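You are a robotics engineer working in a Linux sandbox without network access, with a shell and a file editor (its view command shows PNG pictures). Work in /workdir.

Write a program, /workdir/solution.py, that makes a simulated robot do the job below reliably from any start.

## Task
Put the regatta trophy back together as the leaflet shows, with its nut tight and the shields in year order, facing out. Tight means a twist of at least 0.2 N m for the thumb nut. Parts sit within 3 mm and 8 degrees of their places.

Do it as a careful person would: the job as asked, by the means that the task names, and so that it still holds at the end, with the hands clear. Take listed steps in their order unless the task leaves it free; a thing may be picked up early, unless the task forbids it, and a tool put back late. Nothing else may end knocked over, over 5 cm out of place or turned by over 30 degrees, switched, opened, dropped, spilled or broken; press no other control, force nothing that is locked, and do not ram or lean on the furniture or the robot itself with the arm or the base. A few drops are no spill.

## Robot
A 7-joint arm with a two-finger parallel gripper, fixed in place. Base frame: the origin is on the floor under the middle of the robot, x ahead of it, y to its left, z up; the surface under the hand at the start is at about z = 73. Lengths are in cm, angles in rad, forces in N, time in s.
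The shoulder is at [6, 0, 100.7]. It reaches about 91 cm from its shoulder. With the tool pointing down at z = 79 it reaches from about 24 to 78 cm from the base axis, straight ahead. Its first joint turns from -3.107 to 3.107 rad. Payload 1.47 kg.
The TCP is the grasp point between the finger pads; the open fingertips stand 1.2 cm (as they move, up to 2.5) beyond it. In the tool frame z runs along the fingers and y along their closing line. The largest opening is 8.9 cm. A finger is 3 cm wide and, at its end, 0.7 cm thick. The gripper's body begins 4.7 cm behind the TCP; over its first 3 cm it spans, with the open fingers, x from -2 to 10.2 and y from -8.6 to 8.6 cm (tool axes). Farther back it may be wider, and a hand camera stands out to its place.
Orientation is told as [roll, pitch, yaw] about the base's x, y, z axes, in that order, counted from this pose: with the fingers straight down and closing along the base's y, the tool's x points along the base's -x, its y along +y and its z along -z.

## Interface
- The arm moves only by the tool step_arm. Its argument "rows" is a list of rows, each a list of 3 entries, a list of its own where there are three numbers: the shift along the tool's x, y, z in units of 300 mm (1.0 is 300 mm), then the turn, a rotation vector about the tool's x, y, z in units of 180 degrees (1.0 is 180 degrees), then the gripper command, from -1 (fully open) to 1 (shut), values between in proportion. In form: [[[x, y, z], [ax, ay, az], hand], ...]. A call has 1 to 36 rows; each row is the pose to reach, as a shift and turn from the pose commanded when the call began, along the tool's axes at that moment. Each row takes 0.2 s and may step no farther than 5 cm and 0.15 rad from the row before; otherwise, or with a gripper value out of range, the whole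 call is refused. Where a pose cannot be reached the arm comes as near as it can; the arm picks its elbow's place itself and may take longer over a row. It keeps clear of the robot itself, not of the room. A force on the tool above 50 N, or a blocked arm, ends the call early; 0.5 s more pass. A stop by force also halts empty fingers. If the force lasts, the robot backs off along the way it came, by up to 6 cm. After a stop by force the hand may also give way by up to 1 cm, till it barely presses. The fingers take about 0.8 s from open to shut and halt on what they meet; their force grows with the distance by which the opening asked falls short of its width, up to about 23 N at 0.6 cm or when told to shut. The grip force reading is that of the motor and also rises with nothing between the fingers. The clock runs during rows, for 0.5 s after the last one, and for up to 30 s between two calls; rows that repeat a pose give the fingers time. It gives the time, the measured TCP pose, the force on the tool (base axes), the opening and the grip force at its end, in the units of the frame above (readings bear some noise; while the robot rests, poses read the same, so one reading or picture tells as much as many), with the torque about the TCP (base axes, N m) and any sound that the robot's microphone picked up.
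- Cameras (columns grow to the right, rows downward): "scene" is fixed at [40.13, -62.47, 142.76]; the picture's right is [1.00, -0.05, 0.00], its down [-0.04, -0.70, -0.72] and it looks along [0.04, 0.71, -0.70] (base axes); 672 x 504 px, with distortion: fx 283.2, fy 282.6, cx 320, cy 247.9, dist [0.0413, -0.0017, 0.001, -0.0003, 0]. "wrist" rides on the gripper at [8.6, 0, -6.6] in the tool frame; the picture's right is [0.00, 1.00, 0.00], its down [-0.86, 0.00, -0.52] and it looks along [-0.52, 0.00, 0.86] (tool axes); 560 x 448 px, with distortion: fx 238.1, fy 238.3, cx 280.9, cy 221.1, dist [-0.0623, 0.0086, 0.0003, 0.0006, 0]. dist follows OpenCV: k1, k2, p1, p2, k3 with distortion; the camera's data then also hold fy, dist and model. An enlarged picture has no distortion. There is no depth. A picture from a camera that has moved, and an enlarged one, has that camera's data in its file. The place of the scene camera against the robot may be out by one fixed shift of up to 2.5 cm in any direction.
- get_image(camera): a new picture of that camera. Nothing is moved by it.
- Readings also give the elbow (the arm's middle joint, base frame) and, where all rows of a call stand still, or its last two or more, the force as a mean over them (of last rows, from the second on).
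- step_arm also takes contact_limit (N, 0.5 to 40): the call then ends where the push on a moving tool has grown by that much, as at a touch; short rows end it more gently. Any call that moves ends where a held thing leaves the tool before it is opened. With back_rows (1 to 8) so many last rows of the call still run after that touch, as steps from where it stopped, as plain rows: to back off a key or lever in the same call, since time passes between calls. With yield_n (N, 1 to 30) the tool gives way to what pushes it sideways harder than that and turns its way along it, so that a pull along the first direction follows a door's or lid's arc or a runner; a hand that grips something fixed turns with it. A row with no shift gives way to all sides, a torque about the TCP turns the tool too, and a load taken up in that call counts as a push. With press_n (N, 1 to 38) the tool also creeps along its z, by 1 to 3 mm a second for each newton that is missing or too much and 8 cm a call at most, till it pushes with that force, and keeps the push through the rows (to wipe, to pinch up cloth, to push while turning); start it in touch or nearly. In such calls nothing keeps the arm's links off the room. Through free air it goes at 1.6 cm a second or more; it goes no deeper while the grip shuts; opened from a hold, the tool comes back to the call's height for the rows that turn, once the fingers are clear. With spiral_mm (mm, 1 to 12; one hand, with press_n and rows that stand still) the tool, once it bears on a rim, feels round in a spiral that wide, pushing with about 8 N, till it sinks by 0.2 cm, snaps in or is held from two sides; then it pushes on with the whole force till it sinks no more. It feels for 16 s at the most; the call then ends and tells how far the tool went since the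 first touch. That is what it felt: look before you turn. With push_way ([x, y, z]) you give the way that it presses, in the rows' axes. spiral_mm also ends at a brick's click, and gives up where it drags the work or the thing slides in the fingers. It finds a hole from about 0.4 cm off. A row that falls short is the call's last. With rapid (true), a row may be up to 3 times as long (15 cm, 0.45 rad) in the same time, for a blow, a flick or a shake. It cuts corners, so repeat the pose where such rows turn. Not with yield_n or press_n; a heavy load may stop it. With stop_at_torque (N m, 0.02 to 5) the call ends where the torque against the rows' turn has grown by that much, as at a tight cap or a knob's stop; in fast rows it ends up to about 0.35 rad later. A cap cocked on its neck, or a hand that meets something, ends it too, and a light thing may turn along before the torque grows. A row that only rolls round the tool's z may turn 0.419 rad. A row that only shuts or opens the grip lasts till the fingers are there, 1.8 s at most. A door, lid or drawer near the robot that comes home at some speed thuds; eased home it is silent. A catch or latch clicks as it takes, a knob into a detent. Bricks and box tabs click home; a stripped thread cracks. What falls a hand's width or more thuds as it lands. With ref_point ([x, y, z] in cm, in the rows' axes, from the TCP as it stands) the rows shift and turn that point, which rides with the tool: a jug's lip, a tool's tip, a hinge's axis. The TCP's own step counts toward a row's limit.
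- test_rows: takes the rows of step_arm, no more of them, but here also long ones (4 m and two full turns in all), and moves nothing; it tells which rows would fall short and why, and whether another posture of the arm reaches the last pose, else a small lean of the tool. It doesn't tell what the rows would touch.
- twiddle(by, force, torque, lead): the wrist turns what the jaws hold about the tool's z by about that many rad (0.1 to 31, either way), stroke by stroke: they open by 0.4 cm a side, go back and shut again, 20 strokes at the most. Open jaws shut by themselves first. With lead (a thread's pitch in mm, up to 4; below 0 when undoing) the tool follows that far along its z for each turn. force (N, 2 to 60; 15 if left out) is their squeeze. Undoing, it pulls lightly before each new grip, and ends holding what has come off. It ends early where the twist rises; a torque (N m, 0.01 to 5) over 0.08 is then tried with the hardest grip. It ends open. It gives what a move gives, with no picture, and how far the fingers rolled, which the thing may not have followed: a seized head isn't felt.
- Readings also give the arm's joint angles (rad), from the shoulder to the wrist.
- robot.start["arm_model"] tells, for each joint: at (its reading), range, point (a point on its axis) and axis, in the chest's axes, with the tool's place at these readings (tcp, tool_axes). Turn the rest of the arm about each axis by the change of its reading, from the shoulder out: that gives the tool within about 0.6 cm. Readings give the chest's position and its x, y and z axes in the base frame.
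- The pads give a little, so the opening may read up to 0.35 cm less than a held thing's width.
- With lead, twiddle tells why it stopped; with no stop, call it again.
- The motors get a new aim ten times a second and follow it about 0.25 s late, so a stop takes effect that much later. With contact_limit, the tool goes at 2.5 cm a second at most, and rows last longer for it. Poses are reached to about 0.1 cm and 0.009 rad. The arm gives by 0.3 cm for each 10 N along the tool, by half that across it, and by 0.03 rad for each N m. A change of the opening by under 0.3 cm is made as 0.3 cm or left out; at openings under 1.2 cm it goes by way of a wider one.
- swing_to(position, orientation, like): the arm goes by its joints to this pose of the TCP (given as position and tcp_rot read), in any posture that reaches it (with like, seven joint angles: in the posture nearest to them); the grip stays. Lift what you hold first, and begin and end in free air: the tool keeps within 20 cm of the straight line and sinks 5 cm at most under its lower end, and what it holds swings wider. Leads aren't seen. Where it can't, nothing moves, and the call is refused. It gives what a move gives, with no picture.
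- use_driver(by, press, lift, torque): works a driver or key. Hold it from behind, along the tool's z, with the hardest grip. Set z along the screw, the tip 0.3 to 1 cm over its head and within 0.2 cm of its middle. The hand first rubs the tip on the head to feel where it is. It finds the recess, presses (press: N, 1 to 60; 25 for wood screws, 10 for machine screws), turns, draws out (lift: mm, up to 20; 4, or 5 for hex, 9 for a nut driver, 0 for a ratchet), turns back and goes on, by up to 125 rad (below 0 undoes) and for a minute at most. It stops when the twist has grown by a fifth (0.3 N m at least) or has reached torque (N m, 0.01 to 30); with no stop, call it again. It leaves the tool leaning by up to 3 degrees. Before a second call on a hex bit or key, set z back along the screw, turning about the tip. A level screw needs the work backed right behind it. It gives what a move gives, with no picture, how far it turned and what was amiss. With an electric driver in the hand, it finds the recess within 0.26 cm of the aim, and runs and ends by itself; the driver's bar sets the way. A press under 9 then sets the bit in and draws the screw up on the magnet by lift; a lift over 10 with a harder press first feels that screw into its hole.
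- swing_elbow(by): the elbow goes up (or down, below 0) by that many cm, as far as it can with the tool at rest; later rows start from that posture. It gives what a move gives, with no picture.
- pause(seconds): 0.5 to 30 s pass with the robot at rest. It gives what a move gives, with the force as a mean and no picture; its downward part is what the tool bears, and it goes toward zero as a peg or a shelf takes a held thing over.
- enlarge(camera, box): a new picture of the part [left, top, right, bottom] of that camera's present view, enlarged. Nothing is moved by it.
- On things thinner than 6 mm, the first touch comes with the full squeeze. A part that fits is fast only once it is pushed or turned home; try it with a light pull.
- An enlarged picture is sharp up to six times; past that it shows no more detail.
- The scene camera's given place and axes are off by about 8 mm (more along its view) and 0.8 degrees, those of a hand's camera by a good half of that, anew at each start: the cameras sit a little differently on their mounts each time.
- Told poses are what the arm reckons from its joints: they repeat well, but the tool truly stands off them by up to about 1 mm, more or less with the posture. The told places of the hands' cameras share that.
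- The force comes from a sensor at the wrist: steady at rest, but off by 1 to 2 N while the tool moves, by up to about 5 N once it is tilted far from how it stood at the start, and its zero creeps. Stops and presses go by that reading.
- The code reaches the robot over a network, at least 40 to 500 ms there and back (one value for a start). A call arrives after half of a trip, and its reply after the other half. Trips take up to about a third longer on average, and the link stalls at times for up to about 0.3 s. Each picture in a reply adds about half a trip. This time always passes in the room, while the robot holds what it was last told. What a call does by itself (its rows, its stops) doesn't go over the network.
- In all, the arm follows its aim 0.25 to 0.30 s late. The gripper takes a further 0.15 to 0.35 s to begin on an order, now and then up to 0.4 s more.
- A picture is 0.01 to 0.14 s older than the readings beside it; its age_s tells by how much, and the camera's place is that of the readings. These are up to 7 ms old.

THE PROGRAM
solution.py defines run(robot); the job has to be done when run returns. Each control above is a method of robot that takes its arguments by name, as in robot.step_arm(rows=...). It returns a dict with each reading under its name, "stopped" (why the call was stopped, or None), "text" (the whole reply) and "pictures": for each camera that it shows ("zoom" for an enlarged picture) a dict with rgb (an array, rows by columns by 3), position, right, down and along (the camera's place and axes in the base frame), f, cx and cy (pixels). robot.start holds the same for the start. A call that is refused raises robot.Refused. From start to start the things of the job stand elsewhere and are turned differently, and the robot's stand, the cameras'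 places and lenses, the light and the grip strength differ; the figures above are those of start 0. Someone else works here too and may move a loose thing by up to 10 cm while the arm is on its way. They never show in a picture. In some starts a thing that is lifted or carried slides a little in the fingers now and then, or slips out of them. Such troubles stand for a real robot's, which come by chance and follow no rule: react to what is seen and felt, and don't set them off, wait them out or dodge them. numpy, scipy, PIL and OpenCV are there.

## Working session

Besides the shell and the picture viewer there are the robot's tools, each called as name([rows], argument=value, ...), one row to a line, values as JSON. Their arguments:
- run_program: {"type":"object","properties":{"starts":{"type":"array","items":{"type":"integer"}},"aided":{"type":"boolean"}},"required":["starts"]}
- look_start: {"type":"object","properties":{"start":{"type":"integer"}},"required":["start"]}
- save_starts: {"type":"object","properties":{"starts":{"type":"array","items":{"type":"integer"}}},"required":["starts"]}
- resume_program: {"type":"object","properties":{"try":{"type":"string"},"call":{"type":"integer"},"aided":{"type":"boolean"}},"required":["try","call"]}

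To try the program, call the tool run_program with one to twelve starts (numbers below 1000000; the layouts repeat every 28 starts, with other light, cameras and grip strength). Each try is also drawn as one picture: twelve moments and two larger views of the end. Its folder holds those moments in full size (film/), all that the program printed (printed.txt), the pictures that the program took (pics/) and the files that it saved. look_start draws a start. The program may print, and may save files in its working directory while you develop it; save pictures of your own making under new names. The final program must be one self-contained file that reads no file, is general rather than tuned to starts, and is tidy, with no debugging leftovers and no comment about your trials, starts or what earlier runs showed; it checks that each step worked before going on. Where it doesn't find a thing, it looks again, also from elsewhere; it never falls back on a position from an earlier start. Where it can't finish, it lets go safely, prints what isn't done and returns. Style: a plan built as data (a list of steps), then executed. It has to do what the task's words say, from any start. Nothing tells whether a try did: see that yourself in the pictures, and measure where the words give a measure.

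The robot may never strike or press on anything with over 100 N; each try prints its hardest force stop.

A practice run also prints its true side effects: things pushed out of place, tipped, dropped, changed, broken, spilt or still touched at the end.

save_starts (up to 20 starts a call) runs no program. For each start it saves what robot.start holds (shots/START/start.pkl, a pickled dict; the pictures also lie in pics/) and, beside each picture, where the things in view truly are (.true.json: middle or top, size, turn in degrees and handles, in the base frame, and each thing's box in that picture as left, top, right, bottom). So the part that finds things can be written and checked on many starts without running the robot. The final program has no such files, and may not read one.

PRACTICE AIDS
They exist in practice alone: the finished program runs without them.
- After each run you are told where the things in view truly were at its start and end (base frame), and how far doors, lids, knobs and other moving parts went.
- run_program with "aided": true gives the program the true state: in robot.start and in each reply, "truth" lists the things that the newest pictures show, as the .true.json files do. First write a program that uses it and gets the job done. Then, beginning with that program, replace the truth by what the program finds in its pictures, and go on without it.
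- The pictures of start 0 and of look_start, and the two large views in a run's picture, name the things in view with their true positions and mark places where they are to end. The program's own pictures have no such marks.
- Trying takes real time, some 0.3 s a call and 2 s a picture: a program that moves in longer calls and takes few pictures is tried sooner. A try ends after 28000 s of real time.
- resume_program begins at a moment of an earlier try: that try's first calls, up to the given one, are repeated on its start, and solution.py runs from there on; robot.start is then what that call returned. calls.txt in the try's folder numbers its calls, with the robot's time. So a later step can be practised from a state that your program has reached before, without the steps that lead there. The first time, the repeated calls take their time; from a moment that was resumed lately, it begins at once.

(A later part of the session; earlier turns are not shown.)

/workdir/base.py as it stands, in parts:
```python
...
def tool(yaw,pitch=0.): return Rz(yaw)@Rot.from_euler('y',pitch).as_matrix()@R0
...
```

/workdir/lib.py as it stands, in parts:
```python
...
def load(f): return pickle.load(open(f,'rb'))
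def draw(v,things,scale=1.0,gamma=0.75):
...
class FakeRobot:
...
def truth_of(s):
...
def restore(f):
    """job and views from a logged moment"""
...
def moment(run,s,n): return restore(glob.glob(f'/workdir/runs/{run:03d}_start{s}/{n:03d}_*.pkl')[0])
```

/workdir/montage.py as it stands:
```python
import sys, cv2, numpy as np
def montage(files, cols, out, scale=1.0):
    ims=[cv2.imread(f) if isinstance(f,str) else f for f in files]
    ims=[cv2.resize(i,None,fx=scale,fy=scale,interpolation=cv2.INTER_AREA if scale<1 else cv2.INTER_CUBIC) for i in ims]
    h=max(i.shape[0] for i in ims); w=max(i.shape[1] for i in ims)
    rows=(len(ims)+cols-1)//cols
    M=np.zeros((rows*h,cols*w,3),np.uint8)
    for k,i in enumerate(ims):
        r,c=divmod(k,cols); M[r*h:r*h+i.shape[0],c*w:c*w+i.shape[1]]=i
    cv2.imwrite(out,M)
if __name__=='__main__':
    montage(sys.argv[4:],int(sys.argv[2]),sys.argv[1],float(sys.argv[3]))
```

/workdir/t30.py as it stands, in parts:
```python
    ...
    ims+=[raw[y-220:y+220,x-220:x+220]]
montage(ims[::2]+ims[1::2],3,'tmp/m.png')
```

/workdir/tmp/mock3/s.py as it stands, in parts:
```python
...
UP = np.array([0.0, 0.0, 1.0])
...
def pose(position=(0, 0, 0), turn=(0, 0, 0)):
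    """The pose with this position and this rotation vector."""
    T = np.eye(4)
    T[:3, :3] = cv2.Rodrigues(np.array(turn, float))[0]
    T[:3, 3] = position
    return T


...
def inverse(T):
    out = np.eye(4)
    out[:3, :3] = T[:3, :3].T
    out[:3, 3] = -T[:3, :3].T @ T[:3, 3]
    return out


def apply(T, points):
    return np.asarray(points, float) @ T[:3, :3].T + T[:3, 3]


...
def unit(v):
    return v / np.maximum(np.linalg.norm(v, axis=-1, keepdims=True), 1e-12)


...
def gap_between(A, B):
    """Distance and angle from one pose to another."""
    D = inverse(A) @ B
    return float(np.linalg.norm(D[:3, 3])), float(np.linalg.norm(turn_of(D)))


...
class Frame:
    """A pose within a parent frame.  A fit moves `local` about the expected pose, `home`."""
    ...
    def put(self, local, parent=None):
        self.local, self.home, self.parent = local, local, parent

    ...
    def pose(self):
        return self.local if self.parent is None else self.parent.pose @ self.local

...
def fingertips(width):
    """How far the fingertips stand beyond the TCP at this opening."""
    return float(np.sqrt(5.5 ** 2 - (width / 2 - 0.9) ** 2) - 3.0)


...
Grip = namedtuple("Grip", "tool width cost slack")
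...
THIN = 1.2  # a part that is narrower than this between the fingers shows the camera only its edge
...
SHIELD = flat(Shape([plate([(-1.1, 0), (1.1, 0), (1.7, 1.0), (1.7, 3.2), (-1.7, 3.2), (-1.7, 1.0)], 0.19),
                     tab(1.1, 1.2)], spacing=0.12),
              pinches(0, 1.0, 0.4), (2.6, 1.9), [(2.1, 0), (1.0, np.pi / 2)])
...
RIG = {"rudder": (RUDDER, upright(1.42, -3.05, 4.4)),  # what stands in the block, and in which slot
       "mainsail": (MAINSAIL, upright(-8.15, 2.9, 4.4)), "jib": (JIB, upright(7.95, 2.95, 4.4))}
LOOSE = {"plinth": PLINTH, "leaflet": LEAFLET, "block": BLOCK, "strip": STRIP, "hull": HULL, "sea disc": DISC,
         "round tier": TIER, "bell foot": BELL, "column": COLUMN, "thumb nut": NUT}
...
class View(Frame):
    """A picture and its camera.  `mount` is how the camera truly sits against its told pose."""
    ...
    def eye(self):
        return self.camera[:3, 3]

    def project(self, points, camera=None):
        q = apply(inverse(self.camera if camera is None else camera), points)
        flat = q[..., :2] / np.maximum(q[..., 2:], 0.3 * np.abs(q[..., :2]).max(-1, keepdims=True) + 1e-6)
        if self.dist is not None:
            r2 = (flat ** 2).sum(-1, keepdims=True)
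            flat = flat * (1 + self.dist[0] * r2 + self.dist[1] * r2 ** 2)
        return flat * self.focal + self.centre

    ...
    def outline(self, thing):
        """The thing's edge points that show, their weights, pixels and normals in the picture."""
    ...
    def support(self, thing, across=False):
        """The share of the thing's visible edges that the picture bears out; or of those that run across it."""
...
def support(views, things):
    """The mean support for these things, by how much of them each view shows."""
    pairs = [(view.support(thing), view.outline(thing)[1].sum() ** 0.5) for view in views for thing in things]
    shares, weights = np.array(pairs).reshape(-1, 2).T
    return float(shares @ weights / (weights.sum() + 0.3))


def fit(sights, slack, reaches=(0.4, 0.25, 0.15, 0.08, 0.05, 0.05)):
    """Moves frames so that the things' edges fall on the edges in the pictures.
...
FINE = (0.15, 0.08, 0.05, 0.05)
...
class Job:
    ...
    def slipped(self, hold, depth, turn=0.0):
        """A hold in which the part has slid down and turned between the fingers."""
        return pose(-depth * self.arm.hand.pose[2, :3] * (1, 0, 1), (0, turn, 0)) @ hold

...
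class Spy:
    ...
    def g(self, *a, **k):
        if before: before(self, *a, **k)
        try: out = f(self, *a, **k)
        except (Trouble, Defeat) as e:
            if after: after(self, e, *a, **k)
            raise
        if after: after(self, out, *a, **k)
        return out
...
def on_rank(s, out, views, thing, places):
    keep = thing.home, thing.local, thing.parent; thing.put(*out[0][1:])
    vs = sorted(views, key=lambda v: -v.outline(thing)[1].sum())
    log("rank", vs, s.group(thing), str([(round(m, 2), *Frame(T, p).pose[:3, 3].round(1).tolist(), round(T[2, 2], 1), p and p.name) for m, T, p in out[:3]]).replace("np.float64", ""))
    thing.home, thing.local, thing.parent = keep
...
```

```bash
cd /workdir && grep -h "sounded\|spiral\|inserted" runs/019_start*/printed.txt | grep -v "inserted \[[ -]*0\.[01][0-9]* *[ -]*0\.[01][0-9]* *[ -]*0\.[0-9]*" | cut -c1-140 | head -40; cat t9.py t7.py
```

```text
   inserted [-0.01  0.    0.06] [-1.0, -0.5, 0.8]
   inserted [ 0.02 -0.    0.1 ] [0.0, -0.5, 1.6]
   inserted [-0.03 -0.    0.13] [-0.6, -0.2, 1.7]
   inserted [-0.07  0.    0.03] [-0.1, 4.9, 0.5]
   sounded [-0.08  0.    0.47]
    step_arm c 471 [54.95, 9.69, 98.6] [-1.4, -0.5, 5.9] w 0.28 spiral  
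    step_arm c 473 [54.92, 9.48, 98.35] [-1.4, 0.7, 5.6] w 0.32 spiral  
    step_arm c 475 [54.53, 8.88, 97.73] [0.7, -1.5, 6.1] w 0.32 spiral  
   inserted [ 1.   -0.13  1.05] [0.7, -1.5, 6.1]
   sounded [ 0.16  0.01 -0.32]
    step_arm c 491 [55.02, 10.1, 97.76] [-2.1, -2.1, 6.6] w 0.28 spiral  
    step_arm c 493 [55.17, 10.08, 97.17] [-2.2, -0.8, 8.1] w 0.32 spiral  
    step_arm c 495 [55.11, 10.34, 94.62] [-1.3, 0.0, 0.7] w 0.28 spiral stopped in row 3: it sank and bears again, or is held from two sides
   inserted [-0.86  0.73 -1.17] [-1.3, 0.0, 0.7]
   inserted [-0.    0.06  0.26] [-0.8, -1.3, 4.5]
   sounded [-0.1   0.01  0.31]
   inserted [0.01 0.   0.01] [-0.3, -0.1, 0.0]
   inserted [0.   0.04 0.09] [1.2, -0.2, 1.9]
   inserted [0.06 0.   0.15] [-0.4, -0.1, 2.4]
   sounded [-0.02  0.    0.59]
   inserted [-0.   -0.01  0.04] [-0.9, 0.8, -0.3]
   inserted [-0.    0.    0.03] [-0.8, 0.3, 1.4]
   inserted [-0.    0.03  0.13] [0.2, 0.8, 2.7]
   inserted [-0.    0.05  0.12] [1.1, 0.4, 1.7]
   inserted [0.   0.02 0.2 ] [-1.0, -1.1, 4.2]
    step_arm c 431 [39.36, 33.91, 95.84] [0.1, 0.3, -0.4] w 0.29 spiral stopped in row 3: it sank and bears again, or is held from two sides
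   inserted [ 0.01 -0.    0.13] [1.7, 1.7, 0.9]
   inserted [0.   0.05 0.15] [1.6, -1.0, 1.3]
   inserted [ 0.01 -0.    0.27] [0.6, -1.3, -0.1]
   inserted [-0.    0.03  0.17] [-0.4, -0.4, -0.3]
    step_arm c 437 [55.62, 38.05, 88.92] [-0.2, -0.1, -0.8] w 1.0 spiral stopped in row 3: it sank and bears again, or is held from two side
   inserted [-0.11  0.    0.01] [-0.3, 0.2, -0.4]
   inserted [ 0.   -0.05 -0.03] [-0.3, -0.4, -0.2]
   inserted [-0.   -0.07  0.04] [-1.0, -2.5, 1.7]
   inserted [0.   0.05 0.  ] [0.0, 0.0, 0.4]
   inserted [0.   0.01 0.09] [-0.5, -0.6, -0.8]
   inserted [-0.03 -0.    0.02] [-2.8, 1.1, -0.1]
    step_arm c 471 [34.41, 53.44, 95.8] [-2.8, 1.0, 5.0] w 0.31 spiral  
    step_arm c 88 [38.38, 45.32, 80.2] [1.7, -4.4, 5.3] w 0.4 spiral  
   inserted [-0.07  0.   -0.12] [2.6, -3.9, 3.5]
from t7 import *
def why(arm,T,width,part):
    if awkwardness(T)==np.inf: return 'awk'
    out=[]
    for nm,sh,sp in (('G',GRIPPER,0.5),('F',fingers(round(width,1)),0)):
        for t in arm.bounds+arm.things:
            if t is not part:
                d=distance_between(sh,T,t.shape,t.pose,2)-sp
                if d<0.2: out.append(f'{nm}:{t.name}{d:.1f}')
    for r in (0,4.5):
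        e=[]
        for sw in (0,0.4,-0.4,0.8,-0.8):
            q=arm.linkage.solve(raised(T,r),sw); e.append((arm.linkage.ease(q),q))
        b=max(e,key=lambda x:x[0]); out.append(f'ease{b[0]:.2f}'+(f'(el{b[1][3]:.2f} wr{b[1][5]:.2f} cl{arm.clearance(raised(T,r),width,None,b[1],part):.1f})' if b[1] is not None else ''))
    return ' '.join(out)
if __name__=='__main__':
  for a in sys.argv[1:]:
    s,name=a.split(':'); job,_=setup(int(s)); print('==',a)
    for step in MOUNTS.values():
        part=job.things[step.part]; base=job.things[step.base]
        if step.part==name: break
        part.put(step.seat,base)
    for i,g in enumerate(part.kind.grips):
        if g.cost>0: continue
        print(i,'lean',round(np.degrees(np.arcsin(g.tool[0,2]))),'cam',np.sign(g.tool[0,0]),'| pick',why(job.arm,part.pose@g.tool,opening(g.width),part),'| place',why(job.arm,base.pose@step.seat@g.tool,opening(g.width),part))
from lib import *
def setup(s):
    tr,raw=truth_of(s); job=Job(FakeRobot(s)); th=job.things
    if 'leaflet' not in tr:
        y=-np.pi/4 if tr['plinth'][1,3]>0 else -np.pi/2; tr['leaflet']=upright(*tr['plinth'][:3,3],y)@upright(0,21)
    miss=[n for n in LOOSE if n not in tr]
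    for n in LOOSE: th[n].put(tr.get(n,upright(-50,-50,TABLE))); job.scout.enter(th[n])
    job.arm.bounds[1:]=[Thing('furniture',k,parent=th['leaflet']) for k in (FURNITURE,CLUTTER)]
    return job,miss
if __name__=='__main__':
  for s in range(int(sys.argv[1]),28,2):
    job,miss=setup(s); out=[]; t0=time.time(); rng=np.random.default_rng(s)
    for sh,slot in zip(job.scout.shields,rng.permutation(5)): sh.put(STRIP_SLOTS[slot]@(HALF_TURN if rng.random()<0.5 else np.eye(4)),job.things['strip'])
    for step in MOUNTS.values():
        part=job.things[step.part]; base=job.things[step.base]
        if step.part not in miss:
          try:
            grip,st=job.choose_grip(step)
            if not grip: raise Trouble()
            for k,spots in enumerate(job.spots(step)):
                for least in GAPS:
                    c,pl,spot=job.best_spot(part,spots,grip.tool,grip.width,least)
                    if pl: break
                if pl: break
            gp=job.arm.clearance(st.tool,opening(grip.width),skip=part,most=1.0)
            out.append(f"{step.part[:3]} {st.cost:.1f}/{c:.1f}"+(f" TIER{k}" if k else '')+(' TIGHT' if least<0 or gp<0.2 else '')+(f' short{spot.short:.1f}' if spot.short else '')+(' EDGE' if grip.cost==1 else ''))
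          except Trouble as e: out.append(f'{step.part[:3]} NONE')
        part.put(step.seat,base)
    print(s,miss or '',' '.join(out),round(time.time()-t0),flush=True)
```

```bash
cd /workdir && cat > t31.py <<'E'
from lib import *
def land(run,s,n,D,A):
    job,vs=moment(run,s,n); p=job.arm.load; v=vs[0]; hold=job.hold
    print(run,s,n,p.name,[(x['centre'],x['yaw'],x['tilt']) for x in v.truth if p.name.split()[-1] in x['name']], 'grip',job.grip.tool[:3,3])
    print('      ',' '.join(f'{a:5.2f}' for a in A))
    for d in D:
        row=[]
        for a in A:
            hold.put(job.slipped(np.eye(4),d,a),job.arm.hand); fit([(v,p)],{hold:job.grip.slack},FINE[1:]); row.append(v.support(p)+v.support(p,True))
        print(f'{d:5.2f} ',' '.join(f'{x:5.2f}' for x in row))
if __name__=='__main__':
    land(19,11,110,np.arange(0,2.2,0.15),np.arange(-0.15,0.151,0.025))
E
python t31.py
```

```text
19 11 110 jib [([54.7, 10.6, 93.4], -89.0, 4)] grip [ 0.18   0.    10.019]
       -0.15 -0.12 -0.10 -0.08 -0.05 -0.03 -0.00  0.02  0.05  0.07  0.10  0.12  0.15
 0.00   1.07  1.14  0.94  0.97  1.09  0.91  0.88  0.93  1.41  1.56  1.22  1.17  1.19
 0.15   1.06  0.89  0.70  0.89  1.09  0.91  0.98  0.98  1.31  1.42  1.34  1.32  1.20
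 0.30   0.93  0.78  0.77  0.91  0.74  0.70  0.88  0.92  1.75  1.51  1.49  1.43  1.53
 0.45   0.99  0.80  0.81  0.92  0.76  0.73  0.80  0.81  1.28  1.44  1.50  1.45  1.75
 0.60   0.94  0.73  0.75  0.92  0.76  0.81  0.84  0.90  1.45  1.15  1.10  0.86  1.75
 0.75   0.98  0.80  0.89  0.82  0.73  0.82  0.84  1.20  1.29  1.27  1.13  1.14  1.24
 0.90   0.87  0.84  0.97  0.84  0.81  0.92  0.92  1.34  1.17  1.24  0.97  0.99  1.04
 1.05   0.80  0.78  0.91  0.86  0.81  1.02  0.91  1.39  1.33  1.02  1.00  0.99  1.06
 1.20   0.78  0.77  0.89  0.75  0.74  0.90  0.90  1.33  1.37  1.04  1.08  1.19  1.16
 1.35   0.77  0.80  0.85  0.77  0.87  0.83  1.20  1.29  1.35  1.09  1.06  1.10  1.18
 1.50   0.98  1.07  0.80  0.82  0.85  0.82  1.20  1.22  1.04  1.02  0.99  1.18  1.17
 1.65   0.98  1.09  0.96  1.01  1.05  1.02  1.09  1.21  0.88  0.99  0.92  1.06  1.03
 1.80   0.98  1.06  0.91  0.99  1.04  1.13  1.52  1.50  1.26  0.88  0.98  1.05  1.04
 1.95   0.99  1.02  0.92  1.01  1.01  1.32  1.52  1.47  1.27  1.18  1.28  1.24  0.92
 2.10   1.05  0.86  0.86  0.90  0.92  1.31  1.48  1.16  1.26  1.18  1.23  1.54  1.60
```

```bash
cd /workdir && cat > t32.py <<'E'
from lib import *
for d in sorted(glob.glob('runs/01[6-9]_start*')):
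    seen=set()
    for f in sorted(glob.glob(d+'/*_held_*.pkl')):
        x=load(f); name=[n for n,(h,l,p) in x['things'].items() if p=='hold']
        if not name or not x.get('grip'): continue
        name=name[0]; kind=(LOOSE|{n:k for n,(k,_) in RIG.items()}).get(name,SHIELD); g=Grip(*x['grip'])
        nominal=x['hand']@inverse(g.tool); mid=apply(nominal,kind.shape.middle)
        c=[t for t in x['views'][0][3] or [] if name.split()[-1] in t['name'] or name in t['name']]
        if not c: continue
        t=min(c,key=lambda t:np.linalg.norm(t['centre']-mid)); off=nominal[:3,:3].T@(t['centre']-mid); tilt0=np.degrees(np.arccos(min(1,nominal[2,2])))
        if (np.linalg.norm(off)>0.42 or abs(t['tilt']-tilt0)>2.6) and name not in seen and np.linalg.norm(off)<4:
            seen.add(name); print(f[5:-4],'off',off.round(1),'tilt',t['tilt'],'vs',round(tilt0),'grip',apply(g.tool,(0,0,fingertips(g.width)-1.6)).round(1),'lean',round(np.degrees(np.arcsin(g.tool[0,2]))))
E
python t32.py
```

```text
018_start10/059_held_bell off [ 0.2  0.2 -0.3] tilt 3 vs 0 grip [0.  0.  2.3] lean 24
018_start13/032_held_red off [ 0.  -0.1 -0.5] tilt 2 vs 0 grip [0.  0.  2.6] lean 0
018_start13/098_held_rudder off [ 0.2 -0.  -0.7] tilt 5 vs 1 grip [0.  0.  1.9] lean 0
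018_start14/106_held_mainsail off [ 0.   0.1 -2.8] tilt 2 vs 4 grip [2.2 0.  8.9] lean 0
018_start8/105_held_rudder off [ 0.2  0.  -0.5] tilt 1 vs 1 grip [0.  0.  2.2] lean 15
018_start9/063_held_bell off [-0.2  0.  -0.4] tilt 2 vs 0 grip [0.  0.  2.3] lean -32
018_start9/111_held_jib off [ 0.1 -0.  -1.8] tilt 0 vs 0 grip [0.4 0.  9.2] lean 15
019_start11/110_held_jib off [ 0.4  0.  -0.5] tilt 4 vs 1 grip [0.4 0.  9.2] lean 15
019_start14/023_held_blue off [-0.1  0.1 -0.4] tilt 0 vs 0 grip [0.  0.  3.1] lean -35
019_start14/103_held_rudder off [ 0.1  0.1 -0.6] tilt 3 vs 2 grip [0.  0.  1.9] lean 0
019_start19/076_held_sea off [-0.4  0.1 -0.1] tilt 1 vs 1 grip [0.  0.  2.3] lean -23
019_start21/016_held_blue off [ 0.2  0.1 -1.9] tilt 0 vs 0 grip [0.  0.  3.1] lean 35
019_start25/116_held_jib off [-0.1  0.1 -2.4] tilt 0 vs 0 grip [0.4 0.  8.9] lean 0
```

```bash
cd /workdir && cat > t33.py <<'E'
from lib import *
for s in range(28):
    tr,_=truth_of(s); st=FakeRobot(s).start; p=st['pictures']['scene']; T=tr['plinth']; e=np.array(p['position'])
    d=apply(inverse(T),e)-(0,0,10); v=View(p,Frame())
    print(s,e.round(0),'f',round(p['f']),'dist',round(np.linalg.norm(d)),'sight in plinth',unit(d).round(2),'px',v.project(T[:3,3]+10*UP).round(0), v.size)
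E
python t33.py; cat dev_x.py | head -30; ls runs/019_start11 | grep -v "^[0-9]"; sed -n 455,468p runs/019_start11/calls.txt | cut -c1-150
```

```text
0 [ 40. -62. 143.] f 283 dist 121 sight in plinth [ 0.53 -0.69  0.49] px [313. 173.] [672 504]
1 [ 41. -47. 128.] f 311 dist 100 sight in plinth [-0.42  0.79  0.44] px [238. 237.] [672 504]
2 [ 39.  64. 142.] f 335 dist 61 sight in plinth [-0.1   0.24  0.96] px [294. 347.] [672 504]
3 [  7.  50. 142.] f 315 dist 71 sight in plinth [-0.46 -0.29  0.84] px [330. 239.] [672 504]
4 [ 39.  49. 142.] f 309 dist 59 sight in plinth [-0.    0.13  0.99] px [278. 359.] [672 504]
5 [ 40.  64. 126.] f 226 dist 46 sight in plinth [-0.26  0.21  0.94] px [275. 276.] [672 504]
6 [ 40.  49. 142.] f 356 dist 59 sight in plinth [-0.12  0.02  0.99] px [295. 296.] [672 504]
7 [ 39. -47. 144.] f 274 dist 106 sight in plinth [ 0.59 -0.57  0.58] px [385. 341.] [672 504]
8 [  7. -62. 128.] f 251 dist 111 sight in plinth [ 0.13 -0.91  0.4 ] px [339. 250.] [672 504]
9 [ 39.  64. 142.] f 252 dist 62 sight in plinth [-0.12  0.3   0.95] px [313. 286.] [672 504]
10 [  6. -63. 143.] f 260 dist 90 sight in plinth [-0.56  0.51  0.66] px [439. 240.] [672 504]
11 [  6. -48. 143.] f 268 dist 92 sight in plinth [ 0.55 -0.53  0.65] px [407. 232.] [672 504]
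12 [  6.  50. 126.] f 219 dist 53 sight in plinth [-0.33 -0.49  0.81] px [327. 175.] [672 504]
13 [ 21. -62. 143.] f 257 dist 123 sight in plinth [ 0.38 -0.79  0.49] px [482. 233.] [672 504]
14 [  7.  50. 126.] f 219 dist 55 sight in plinth [-0.57 -0.24  0.78] px [389. 237.] [672 504]
15 [ 40. -62. 143.] f 302 dist 112 sight in plinth [ 0.6  -0.59  0.53] px [332. 213.] [672 504]
16 [ 39.  63. 126.] f 219 dist 49 sight in plinth [-0.45  0.12  0.89] px [233. 325.] [672 504]
17 [  7.  50. 142.] f 242 dist 74 sight in plinth [-0.46 -0.38  0.8 ] px [328. 248.] [672 504]
18 [ 40.  49. 142.] f 243 dist 60 sight in plinth [0.15 0.17 0.97] px [260. 333.] [672 504]
19 [ 40.  64. 142.] f 285 dist 61 sight in plinth [-0.1   0.2   0.97] px [324. 303.] [672 504]
20 [ 40.  50. 142.] f 283 dist 59 sight in plinth [-0.03 -0.    1.  ] px [316. 282.] [672 504]
21 [ 39.  49. 142.] f 254 dist 59 sight in plinth [ 0.01 -0.03  1.  ] px [318. 312.] [672 504]
22 [ 42. -47. 129.] f 253 dist 111 sight in plinth [ 0.66 -0.63  0.41] px [170. 331.] [672 504]
23 [  6.  63. 127.] f 308 dist 81 sight in plinth [-0.54  0.65  0.54] px [262. 212.] [672 504]
24 [ 39.  49. 126.] f 314 dist 44 sight in plinth [0.08 0.12 0.99] px [346. 366.] [672 504]
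25 [ 40. -48. 143.] f 275 dist 109 sight in plinth [ 0.65 -0.53  0.55] px [363. 169.] [672 504]
26 [ 39.  49. 126.] f 274 dist 45 sight in plinth [0.19 0.22 0.96] px [377. 322.] [672 504]
27 [ 41. -48. 143.] f 284 dist 108 sight in plinth [ 0.55 -0.63  0.55] px [200. 212.] [672 504]
def run(robot):
    arm = Arm(robot); arm.rise(4)
    T = tool_pose((45, 5, 95), 1.0); arm.travel(T, arm.linkage.solve(T))
    C = T.copy()
    def rep(w):
        D = inverse(C) @ arm.hand.pose
        print(w, D[:3, 3].round(3), (turn_of(D) * 1000).round(0), np.array(arm.reading["ft_force"]), arm.reading["clock"])
    rep("swing")
    def go(d, n=1, hold=1, **kw):
        nonlocal C
        rows = [[list(np.array(d) / 30 * min(1, k / n)), [0, 0, 0], -1] for k in range(1, n + hold + 1)]
        arm.note(robot.step_arm(rows=rows, **kw)); C = C @ pose(d); rep(f"{d} {n} {hold}")
    go((0, 0, 0)); arm.note(robot.pause(seconds=1)); rep("pause")
    for d in [(0.05, 0, 0)] * 4 + [(-0.05, 0, 0)] * 4 + [(0, 0.05, 0)] * 4 + [(0, -0.05, 0)] * 4: go(d)
    for k in range(4): go((0, 0, 0.3), 3)
    arm.note(robot.pause(seconds=1)); rep("pause")
    for k in range(2):
        go((0, 0, -1), 1); arm.note(robot.pause(seconds=1)); rep("pause"); go((0, 0, 1), 8, contact_limit=3); arm.note(robot.pause(seconds=1)); rep("pause")
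    go((0, 0, 10), 4);  arm.note(robot.pause(seconds=0.5)); rep("pause"); arm.note(robot.pause(seconds=2)); rep("pause")
calls.txt
film
film.png
front.png
pics
printed.txt
solution.py
455 954.4 s swing_to
456 956.6 s swing_to
457 958.0 s swing_to
458 959.2 s step_arm
459 959.4 s enlarge
460 961.5 s step_arm
461 966.7 s step_arm
462 966.9 s enlarge
463 967.6 s enlarge
464 971.6 s step_arm
465 972.9 s step_arm
466 981.7 s step_arm
467 988.6 s step_arm
468 989.8 s step_arm
```

```bash
cd /workdir && cat > t34.py <<'E'
from lib import *
job,vs=moment(19,11,110); p=job.arm.load; v=vs[0]; hold=job.hold; ims=[]
print(v.focal, v.size)
def crop(im,px): 
    lo,hi=px.min(0)*2,px.max(0)*2; x=int((lo[0]+hi[0])/2); return im[:,x-130:x+130]
j0,v0=moment(19,11,108); px=v0[0].project(j0.arm.load.corners); ims+=[crop(draw(v0[0],[],2.0),px),crop(draw(v0[0],[j0.arm.load],2.0),px)]
px=v.project(p.corners); ims.append(crop(draw(v,[],2.0),px))
for d,a in ((0.3,0.05),(0.45,0.075),(0.45,0.15)):
    hold.put(job.slipped(np.eye(4),d,a),job.arm.hand); fit([(v,p)],{hold:job.grip.slack},FINE[1:]); ims.append(crop(draw(v,[p],2.0),px))
cv2.imwrite('tmp/m.png',np.hstack(ims))
E
python t34.py
```

```text
[1030.4 1030.4] [560 445]
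```

View /workdir/tmp/m.png

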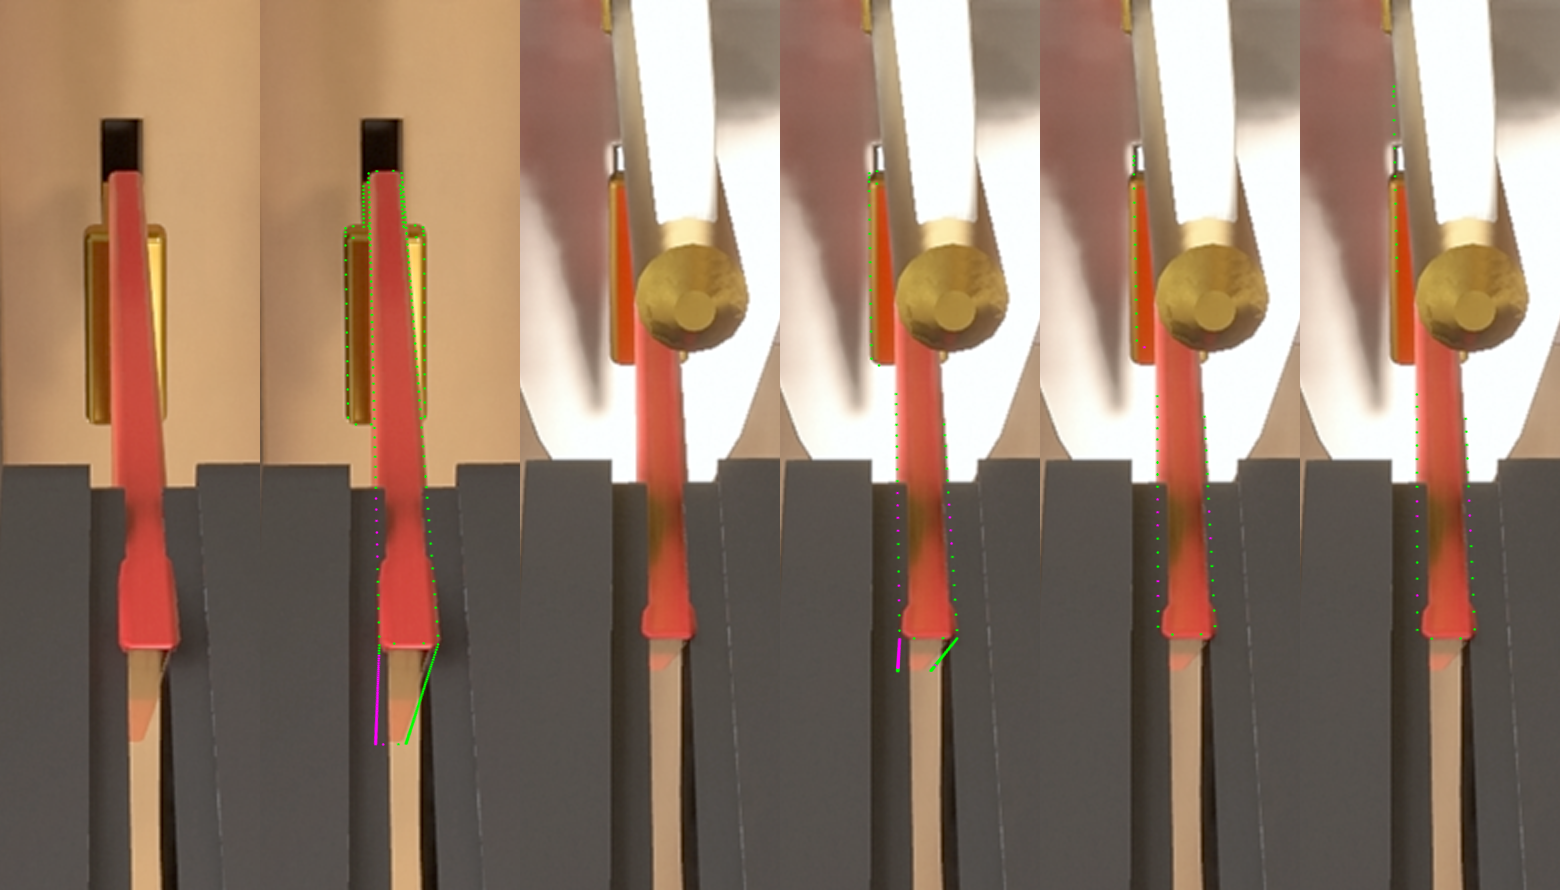

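```bash
cd /workdir && cat > t35.py <<'E'
from lib import *
rows=[]
for d in sorted(glob.glob('runs/019_start*'))[int(sys.argv[1])::2]:
    for f in sorted(glob.glob(d+'/*_held_*.pkl')):
        job,vs=restore(f); p=job.arm.load; v=vs[0]
        if not p or job.grip.width>=THIN: continue
        hold,hand=job.hold,job.arm.hand
        if gap_between(hold.home,np.eye(4))[0]>0.25: continue
        base=hold.local.copy(); foot=(0,0,p.shape.vertices[:,2].min()); f0=apply(p.pose,foot); L=np.linalg.norm(f0-hand.pose[:3,3]); out=[]
        X=np.arange(-20,21)*0.1
        for dz in (-0.1,0,0.1):
          for x in X:
            hold.put(job.slipped(base,0,x/L),hand); hold.put(job.slipped(hold.local,apply(p.pose,foot)[2]-f0[2]+dz),hand)
            fit([(v,p)],{hold:job.grip.slack},FINE[1:]); _,w,_,n=v.outline(p)
            out.append((v.support(p,True),v.support(p),(w*n[:,1]**4).sum(),w.sum(),(apply(p.pose,foot)-f0)@p.pose[:3,0]))
        rows.append((f,p.name,L,np.array(out).reshape(3,len(X),5)))
pickle.dump(rows,open(f'tmp/turn{sys.argv[1]}.pkl','wb'))
E
time (python t35.py 0 & python t35.py 1; wait)
cat > t36.py <<'E'
from lib import *
rows=load('tmp/turn0.pkl')+load('tmp/turn1.pkl')
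for name,rule in {'sum':lambda L:L[...,0]+L[...,1],'across':lambda L:L[...,0],'mass':lambda L:L[...,0]*L[...,2]/L[...,2].max()+L[...,1]}.items():
    print(name)
    for kind in ('shield','rudder','mainsail','jib'):
        R=[r for r in rows if kind in r[1]]; out=[]
        for dz in (0,1,2):
            ok=lambda r:np.abs(np.arange(-20,21)*0.1/r[2])<0.3
            e=np.array([r[3][dz][(rule(r[3][dz])-9*~ok(r)).argmax(),4] for r in R]); out.append(f'{(abs(e)<0.22).sum()}/{len(e)}')
        pairs=[(a,b) for a,b in zip(R,R[1:]) if a[1]==b[1] and a[0].split('/')[1]==b[0].split('/')[1]]
        for dz in (0,1,2):
            e=np.array([b[3][dz][(rule(a[3][dz])+rule(b[3][dz])-9*~ok(a)).argmax(),4] for a,b in pairs]); out.append(f'pair {(abs(e)<0.22).sum()}/{len(e)}')
        print('  ',kind,out)
E
python t36.py
```

```text
sum
   shield ['107/111', '103/111', '91/111', 'pair 54/56', 'pair 55/56', 'pair 47/56']
   rudder ['14/17', '14/17', '10/17', 'pair 6/8', 'pair 7/8', 'pair 5/8']
   mainsail ['11/18', '15/18', '9/18', 'pair 7/9', 'pair 7/9', 'pair 5/9']
   jib ['14/15', '15/15', '14/15', 'pair 7/7', 'pair 7/7', 'pair 7/7']
across
   shield ['108/111', '104/111', '94/111', 'pair 54/56', 'pair 55/56', 'pair 49/56']
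   rudder ['14/17', '14/17', '10/17', 'pair 7/8', 'pair 7/8', 'pair 5/8']
   mainsail ['11/18', '15/18', '9/18', 'pair 5/9', 'pair 8/9', 'pair 5/9']
   jib ['14/15', '15/15', '14/15', 'pair 7/7', 'pair 7/7', 'pair 7/7']
mass
   shield ['106/111', '107/111', '99/111', 'pair 55/56', 'pair 55/56', 'pair 54/56']
   rudder ['14/17', '16/17', '10/17', 'pair 6/8', 'pair 8/8', 'pair 5/8']
   mainsail ['12/18', '15/18', '10/18', 'pair 5/9', 'pair 9/9', 'pair 6/9']
   jib ['14/15', '15/15', '14/15', 'pair 7/7', 'pair 7/7', 'pair 7/7']
real	3m15.322s
user	6m9.354s
sys	0m0.758s
```

```bash
cd /workdir && sed -i 's/0\.22/0.45/g' t36.py && python t36.py | head -15; cat mock.py
```

```text
sum
   shield ['109/111', '109/111', '105/111', 'pair 54/56', 'pair 55/56', 'pair 55/56']
   rudder ['17/17', '17/17', '13/17', 'pair 8/8', 'pair 8/8', 'pair 6/8']
   mainsail ['12/18', '15/18', '11/18', 'pair 7/9', 'pair 8/9', 'pair 6/9']
   jib ['14/15', '15/15', '14/15', 'pair 7/7', 'pair 7/7', 'pair 7/7']
across
   shield ['109/111', '109/111', '104/111', 'pair 54/56', 'pair 55/56', 'pair 55/56']
   rudder ['17/17', '17/17', '14/17', 'pair 8/8', 'pair 8/8', 'pair 6/8']
   mainsail ['12/18', '15/18', '11/18', 'pair 5/9', 'pair 9/9', 'pair 6/9']
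   jib ['14/15', '15/15', '14/15', 'pair 7/7', 'pair 7/7', 'pair 7/7']
mass
   shield ['108/111', '109/111', '107/111', 'pair 55/56', 'pair 55/56', 'pair 56/56']
   rudder ['17/17', '17/17', '13/17', 'pair 8/8', 'pair 8/8', 'pair 6/8']
   mainsail ['13/18', '15/18', '12/18', 'pair 5/9', 'pair 9/9', 'pair 7/9']
   jib ['14/15', '15/15', '14/15', 'pair 7/7', 'pair 7/7', 'pair 7/7']
"""crude stand-in for the robot: python mock.py layout [name:rest ...] (drops in flight), [move:name]"""
import sys, os
from lib import *
from t7 import setup
COL={'plinth':(70,35,25),'leaflet':(220,215,200),'block':(190,140,80),'strip':(190,140,80),'hull':(225,220,210),'sea disc':(35,110,100),'round tier':(45,40,36),'bell foot':(200,180,155),
 'column':(50,58,105),'thumb nut':(200,143,52),'rudder':(200,143,52),'mainsail':(230,225,210),'jib':(150,30,30),'red shield':(160,47,28),'white shield':(220,183,152),'blue shield':(65,65,105),'yellow shield':(210,142,17),'green shield':(75,103,41)}
FACES={}
def faces(shape):
    if shape not in FACES:
        out=[]
        for pts in shape.corners:
            h=ConvexHull(pts); out.append((pts,h.simplices,h.equations[:,:3]))
        FACES[shape]=out
    return FACES[shape]
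MARKS={'plinth':[oblong(4.2*i,-4.5,1.24,0.36,3.4) for i in range(-2,3)],'hull':[oblong(x,0,a,b,2.6) for x,a,b in((-6.0,0.85,0.26),(-2.9,0.76,0.26),(0,0.48,0.48),(7.6,0.85,0.26))],'leaflet':[apply(SHEET,oblong(12.6,4.75,6.5,3.4,0))]}
class Mock(FakeRobot):
    def __init__(s,layout,events=(),seed=0):
        super().__init__(layout); job,_=setup(layout); s.w=job.things; s.L=job.arm.linkage; s.T=job.arm.hand.pose; s.q=job.arm.angles; s.width=8.89; s.held=None; s.t=0
        s.rng=np.random.default_rng(seed); s.on_tool=job.eye.on_tool; s.err=pose((0.3,-0.3,0.5),(0.005,-0.004,0.006)); s.events=list(events); s.hand=Frame(s.T); s.pic0=s.start['pictures']['wrist']
        for sh,slot in zip(job.scout.shields,s.rng.permutation(5)): sh.put(STRIP_SLOTS[slot]@(HALF_TURN if s.rng.random()<0.5 else np.eye(4)),s.w['strip'])
    def rep(s,stopped=None):
        s.hand.put(s.T); s.t+=1
        return dict(clock=s.t,position=list(s.T[:3,3].round(2)),tcp_rot=list(Rotation.from_matrix((s.T@DOWNWARD)[:3,:3]).as_euler('xyz')),width=s.width,stopped=stopped,text='',ft_force=[0,0,0],**{'joint angles':list(s.q)})
    def go(s,T):
        s.T=T; s.hand.put(T); q=s.L.solve(T,s.q[2],s.q); s.q=s.q if q is None else q
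    def swing_to(s,position,orientation,like):
        T=pose(position); T[:3,:3]=Rotation.from_euler('xyz',orientation).as_matrix(); s.q=np.array(like); s.go(T@DOWNWARD)
        for e in s.events[:1]:
            if e[0]=='move' and np.linalg.norm(s.w[e[1]].middle-s.T[:3,3])<e[2]:
                t=s.w[e[1]]; t.put(pose((*e[3],0))@t.pose); s.events.pop(0); print('## moved',e)
            if e[0]=='drop' and s.held and s.held.name==e[1]:
                p=s.held; s.held=None; s.width=0; s.events.pop(0); rest=p.kind.rests[e[2]]
                for _ in range(500):
                    T=upright(*(s.T[:2,3]+s.rng.uniform(-9,9,2)),TABLE,s.rng.uniform(0,6.3))@rest
                    if all(distance_between(o.shape,o.pose,p.shape,T,2)>0.3 for o in s.w.values() if o is not p) and not any(o.shape.hides(T[None,:3,3],T[:3,3]+50*UP).any() for o in []): break
                p.put(T); print('## dropped',e,T[:3,3]); return s.rep('the held thing left the tool')
        return s.rep()
    def low(s):
        pts=[apply(s.T,fingers(round(s.width,1)).vertices)]+([s.held.corners] if s.held else []); z=np.vstack(pts)[:,2].min()-TABLE
        if s.held and s.held.name=='thumb nut' and np.linalg.norm(s.held.pose[:2,3]-apply(s.w['plinth'].pose,(0,0.7,0))[:2])<1: z=s.held.pose[2,3]-TABLE-13.9
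        return z
    def step_arm(s,rows,contact_limit=None,**k):
        assert 1<=len(rows)<=36; T0=s.T; prev=np.zeros(6)
        for sh,tu,g in rows:
            cur=np.r_[np.array(sh)*30,np.array(tu)*np.pi]; assert np.linalg.norm((cur-prev)[:3])<=5 and np.linalg.norm((cur-prev)[3:])<=0.15 and -1<=g<=1; prev=cur
        s.go(T0@pose(cur[:3],cur[3:])); stopped=None
        if s.low()<-0.03 and cur.any(): stopped='force'; s.go(raised(s.T,-s.low()))
        want=0.07+4.44*(1-g)
        if g==1 and not s.held:
            best=None
            for p in s.w.values():
                if not p.kind.grips: continue
                q=np.vstack([p.shape.points*f+p.shape.corners[-1].mean(0)*(1-f) for f in (1,0.8,0.6,0.4)]); q=apply(inverse(s.T)@p.pose,q); tip=fingertips(max(s.width-1.4,0.3))
                q=q[(abs(q[:,0])<1.6)&(abs(q[:,1])<s.width/2+0.1)&(q[:,2]<tip)&(q[:,2]>tip-3.9)]
                if len(q) and (best is None or len(q)>len(best[1])): best=p,q
            s.width=0
            if best: s.held=best[0]; s.width=round(float(np.ptp(best[1][:,1])),2); s.held.put(pose((0,-(best[1][:,1].max()+best[1][:,1].min())/2,0))@inverse(s.T)@s.held.pose,s.hand)
        elif g<1:
            s.width=min(want,8.89)
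            if s.held: s.release()
        return s.rep(stopped)
    def release(s):
        p,s.held=s.held,None; T=p.pose; p.put(T)
        seats=[(s.w[st.base],st.seat) for st in PLAN if st.part==p.name or 'shield' in p.name and 'shield' in (st.part or '')]+[(s.w['strip'],x) for x in STRIP_SLOTS]+[(s.w['block'],x[1]) for x in RIG.values()]
        for b,seat in seats:
            D=inverse(b.pose@seat)@T
            if np.hypot(*D[:2,3])<0.4 and abs(D[2,3])<3 and D[2,2]>0.98:
                print('## seated',p.name,D[:3,3].round(2)); p.put(seat@(HALF_TURN if D[0,0]<0 else np.eye(4)),b); return
        print('## put down',p.name,T[:3,3].round(1),T[2,:3].round(2),round(p.corners[:,2].min()-TABLE,2))
    def twiddle(s,**k):
        if not s.held: s.step_arm([[[0,0,0],[0,0,0],1]])
        s.release(); s.width=3.3; return s.rep('the twist at the wrist rose to the torque asked for')
    def render(s,f,cx,cy):
        told=s.T@s.on_tool; cam=told@s.err; back=inverse(cam); im=np.zeros((896,1120,3),np.uint8); im[:]=(130,90,55); items=[]; light=unit(np.array([0.3,0.5,0.8]))
        def px(P):
            q=apply(back,P); return (((q[...,:2]/np.maximum(q[...,2:],0.5)*f+(cx,cy))*2+0.5).clip(-2e4,2e4)*16).round().astype(np.int32)
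        for name,shape,T,col in [(t.name,t.shape,t.pose,COL[t.name]) for t in s.w.values()]+[('f',fingers(round(s.width,1)),s.T,(25,25,25))]:
            for k,(pts,simp,nor) in enumerate(faces(shape)):
                P=apply(T,pts); key=P[:,2].min()+0.01*P[:,2].max()
                if name=='plinth' and k: key=P[:,2].min()-0.1
                if 'shield' in name or name in RIG: key=T[2,3]+0.1-(2 if P[:,2].max()<T[2,3]+0.05 and s.w[name] is not s.held and T[2,2]>0.9 else 0)*5
                if name=='f': key=300
                items.append((key,name,k,P,simp,nor@T[:3,:3].T,col,T))
        for _,name,k,P,simp,nor,col,T in sorted(items,key=lambda i:i[0]):
            if apply(back,P)[:,2].max()<1: continue
            Q=px(P)
            for tri,n in zip(simp,nor):
                if n@(cam[:3,3]-P[tri[0]])>0: cv2.fillConvexPoly(im,Q[tri],[c*(0.62+0.38*n@light) for c in col],cv2.LINE_8,4)
            if k==0:
                kind=s.w[name].kind if name!='f' else None; marks=MARKS.get(name,[])
                if kind and kind.round:
                    top=kind.shape.vertices[:,2].max(); e=apply(inverse(T),cam[:3,3])[2]; marks=[circle(0.33 if 'nut' in name else 0.62,top if e>top else 0)]
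                if 'shield' in name and apply(inverse(T),cam[:3,3])[1]<0: marks=[np.array([(x,-0.2,1.8),(x+0.2,-0.2,1.8),(x+0.2,-0.2,2.5),(x,-0.2,2.5)]) for x in (-0.9,-0.4,0.1,0.6)]
                for m in marks: cv2.fillConvexPoly(im,px(apply(T,m)),(8,8,8) if sum(col)>200 or name=='plinth' else (120,80,50),cv2.LINE_8,4)
        im=cv2.resize(im,(560,448),interpolation=cv2.INTER_AREA)
        return dict(rgb=im,position=told[:3,3],right=told[:3,0],down=told[:3,1],along=told[:3,2],f=f,cx=cx,cy=cy)
    def get_image(s,camera): p=s.pic0; return dict(stopped=None,text='',pictures={'wrist':s.render(p['f'],p['cx'],p['cy'])})
    def enlarge(s,camera,box):
        p=s.pic0; k=560/(box[2]-box[0]); return dict(stopped=None,text='',pictures={'zoom':s.render(p['f']*k,(p['cx']-box[0])*k,(p['cy']-box[1])*k)})
if __name__=='__main__':
    g={}; src=''.join(open(f).read() for f in sorted(glob.glob('/workdir/src/[a-z]_*.py')))+open('/workdir/dev_log.py').read()
    layout=int(sys.argv[1]); ev=eval(sys.argv[2]) if len(sys.argv)>2 else []; m=Mock(layout,ev)
    d=f'/workdir/tmp/mock{layout}'; os.system(f'rm -rf {d}; mkdir -p {d}'); os.chdir(d); open('s.py','w').write(src); exec(compile(src,d+'/s.py','exec'),g)
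    g['run'](m)
    for st in MOUNTS.values():
        p=m.w[st.part]
        if p.parent is not m.w[st.base] or not (p.kind.round or gap_between(p.local,st.seat)[1]<0.1): print('## WRONG',st.part)
```

```bash
cd /workdir && cat > t37.py <<'E'
from lib import *
rows=load('tmp/turn0.pkl')+load('tmp/turn1.pkl'); ims=[]
rule=lambda L:L[...,0]*L[...,2]/L[...,2].max()+L[...,1]
for f,n,L,A in rows:
    if n=='mainsail':
        job,vs=restore(f); print(f[9:-4],'cam',np.sign(job.grip.tool[0,0]),'lean',round(np.degrees(np.arcsin(job.grip.tool[0,2]))),[(round(A[k][rule(A[k]).argmax(),4],1),round(rule(A[k]).max(),2)) for k in range(3)],'true',A[1][20].round(2))
        if len(ims)<10:
            v=vs[0]; px=v.project(job.arm.load.corners); x=int(np.median(px[:,0])*2); ims.append(draw(v,[job.arm.load],2.0)[:890,x-80:x+80])
cv2.imwrite('tmp/m.png',np.hstack(ims))
E
python t37.py | sed 's/np.float64//g'
```

```text
start11/101_held_mainsail cam 1.0 lean 0 [((0.1), (1.09)), ((0.0), (1.09)), ((0.0), (1.17))] true [  0.37   0.73  19.42 299.26   0.03]
start11/103_held_mainsail cam 1.0 lean 0 [((0.2), (1.13)), ((-0.6), (1.12)), ((0.0), (1.24))] true [  0.37   0.75  19.07 299.52   0.02]
start15/100_held_mainsail cam 1.0 lean 0 [((-0.5), (1.24)), ((0.0), (1.27)), ((0.0), (1.2))] true [  0.51   0.77  21.21 319.92   0.03]
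start15/102_held_mainsail cam 1.0 lean 0 [((0.2), (1.19)), ((1.8), (1.25)), ((0.2), (1.17))] true [  0.5    0.75  21.28 318.31   0.04]
start22/103_held_mainsail cam -1.0 lean 0 [((-0.9), (1.55)), ((0.1), (1.43)), ((0.2), (1.49))] true [  0.41   0.8   22.49 188.93   0.01]
start22/105_held_mainsail cam -1.0 lean 0 [((0.1), (1.41)), ((0.1), (1.31)), ((0.2), (1.35))] true [  0.47   0.81  22.48 188.31   0.02]
start26/125_held_mainsail cam -1.0 lean 0 [((0.1), (1.4)), ((0.2), (1.46)), ((0.2), (1.4))] true [  0.44   0.83  22.05 216.81   0.04]
start26/127_held_mainsail cam -1.0 lean 0 [((0.2), (1.33)), ((0.2), (1.4)), ((0.2), (1.32))] true [  0.42   0.81  22.15 216.95   0.04]
start14/108_held_mainsail cam 1.0 lean 0 [((-0.7), (1.37)), ((-0.1), (1.35)), ((-0.8), (1.23))] true [  0.61   0.76  21.34 318.57   0.01]
start14/110_held_mainsail cam 1.0 lean 0 [((0.1), (1.32)), ((-0.0), (1.41)), ((-0.1), (1.26))] true [  0.66   0.78  21.53 321.36  -0.  ]
start16/103_held_mainsail cam 1.0 lean 0 [((-1.1), (0.99)), ((-0.7), (1.07)), ((-0.7), (1.09))] true [  0.37   0.71  19.34 305.14   0.04]
start16/105_held_mainsail cam 1.0 lean 0 [((-0.0), (0.97)), ((0.0), (1.07)), ((-0.7), (1.08))] true [  0.43   0.66  19.29 298.47   0.02]
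start19/102_held_mainsail cam 1.0 lean 0 [((0.2), (1.5)), ((0.1), (1.35)), ((-0.7), (1.36))] true [  0.56   0.85  17.14 328.97   0.02]
start19/104_held_mainsail cam 1.0 lean 0 [((0.2), (1.48)), ((0.1), (1.39)), ((-0.0), (1.37))] true [  0.64   0.85  17.08 324.18   0.01]
start25/109_held_mainsail cam -1.0 lean 0 [((0.1), (1.39)), ((0.2), (1.4)), ((0.2), (1.35))] true [  0.45   0.83  23.11 192.1    0.04]
start25/111_held_mainsail cam -1.0 lean 0 [((0.2), (1.38)), ((0.1), (1.3)), ((0.3), (1.27))] true [  0.48   0.8   23.64 197.87   0.05]
start3/108_held_mainsail cam 1.0 lean 0 [((0.1), (0.97)), ((0.1), (1.09)), ((-0.7), (1.09))] true [  0.42   0.68  18.73 274.3    0.03]
start3/110_held_mainsail cam 1.0 lean 0 [((-0.5), (0.98)), ((0.2), (1.07)), ((-0.6), (1.09))] true [  0.4    0.67  18.65 273.04   0.01]
```

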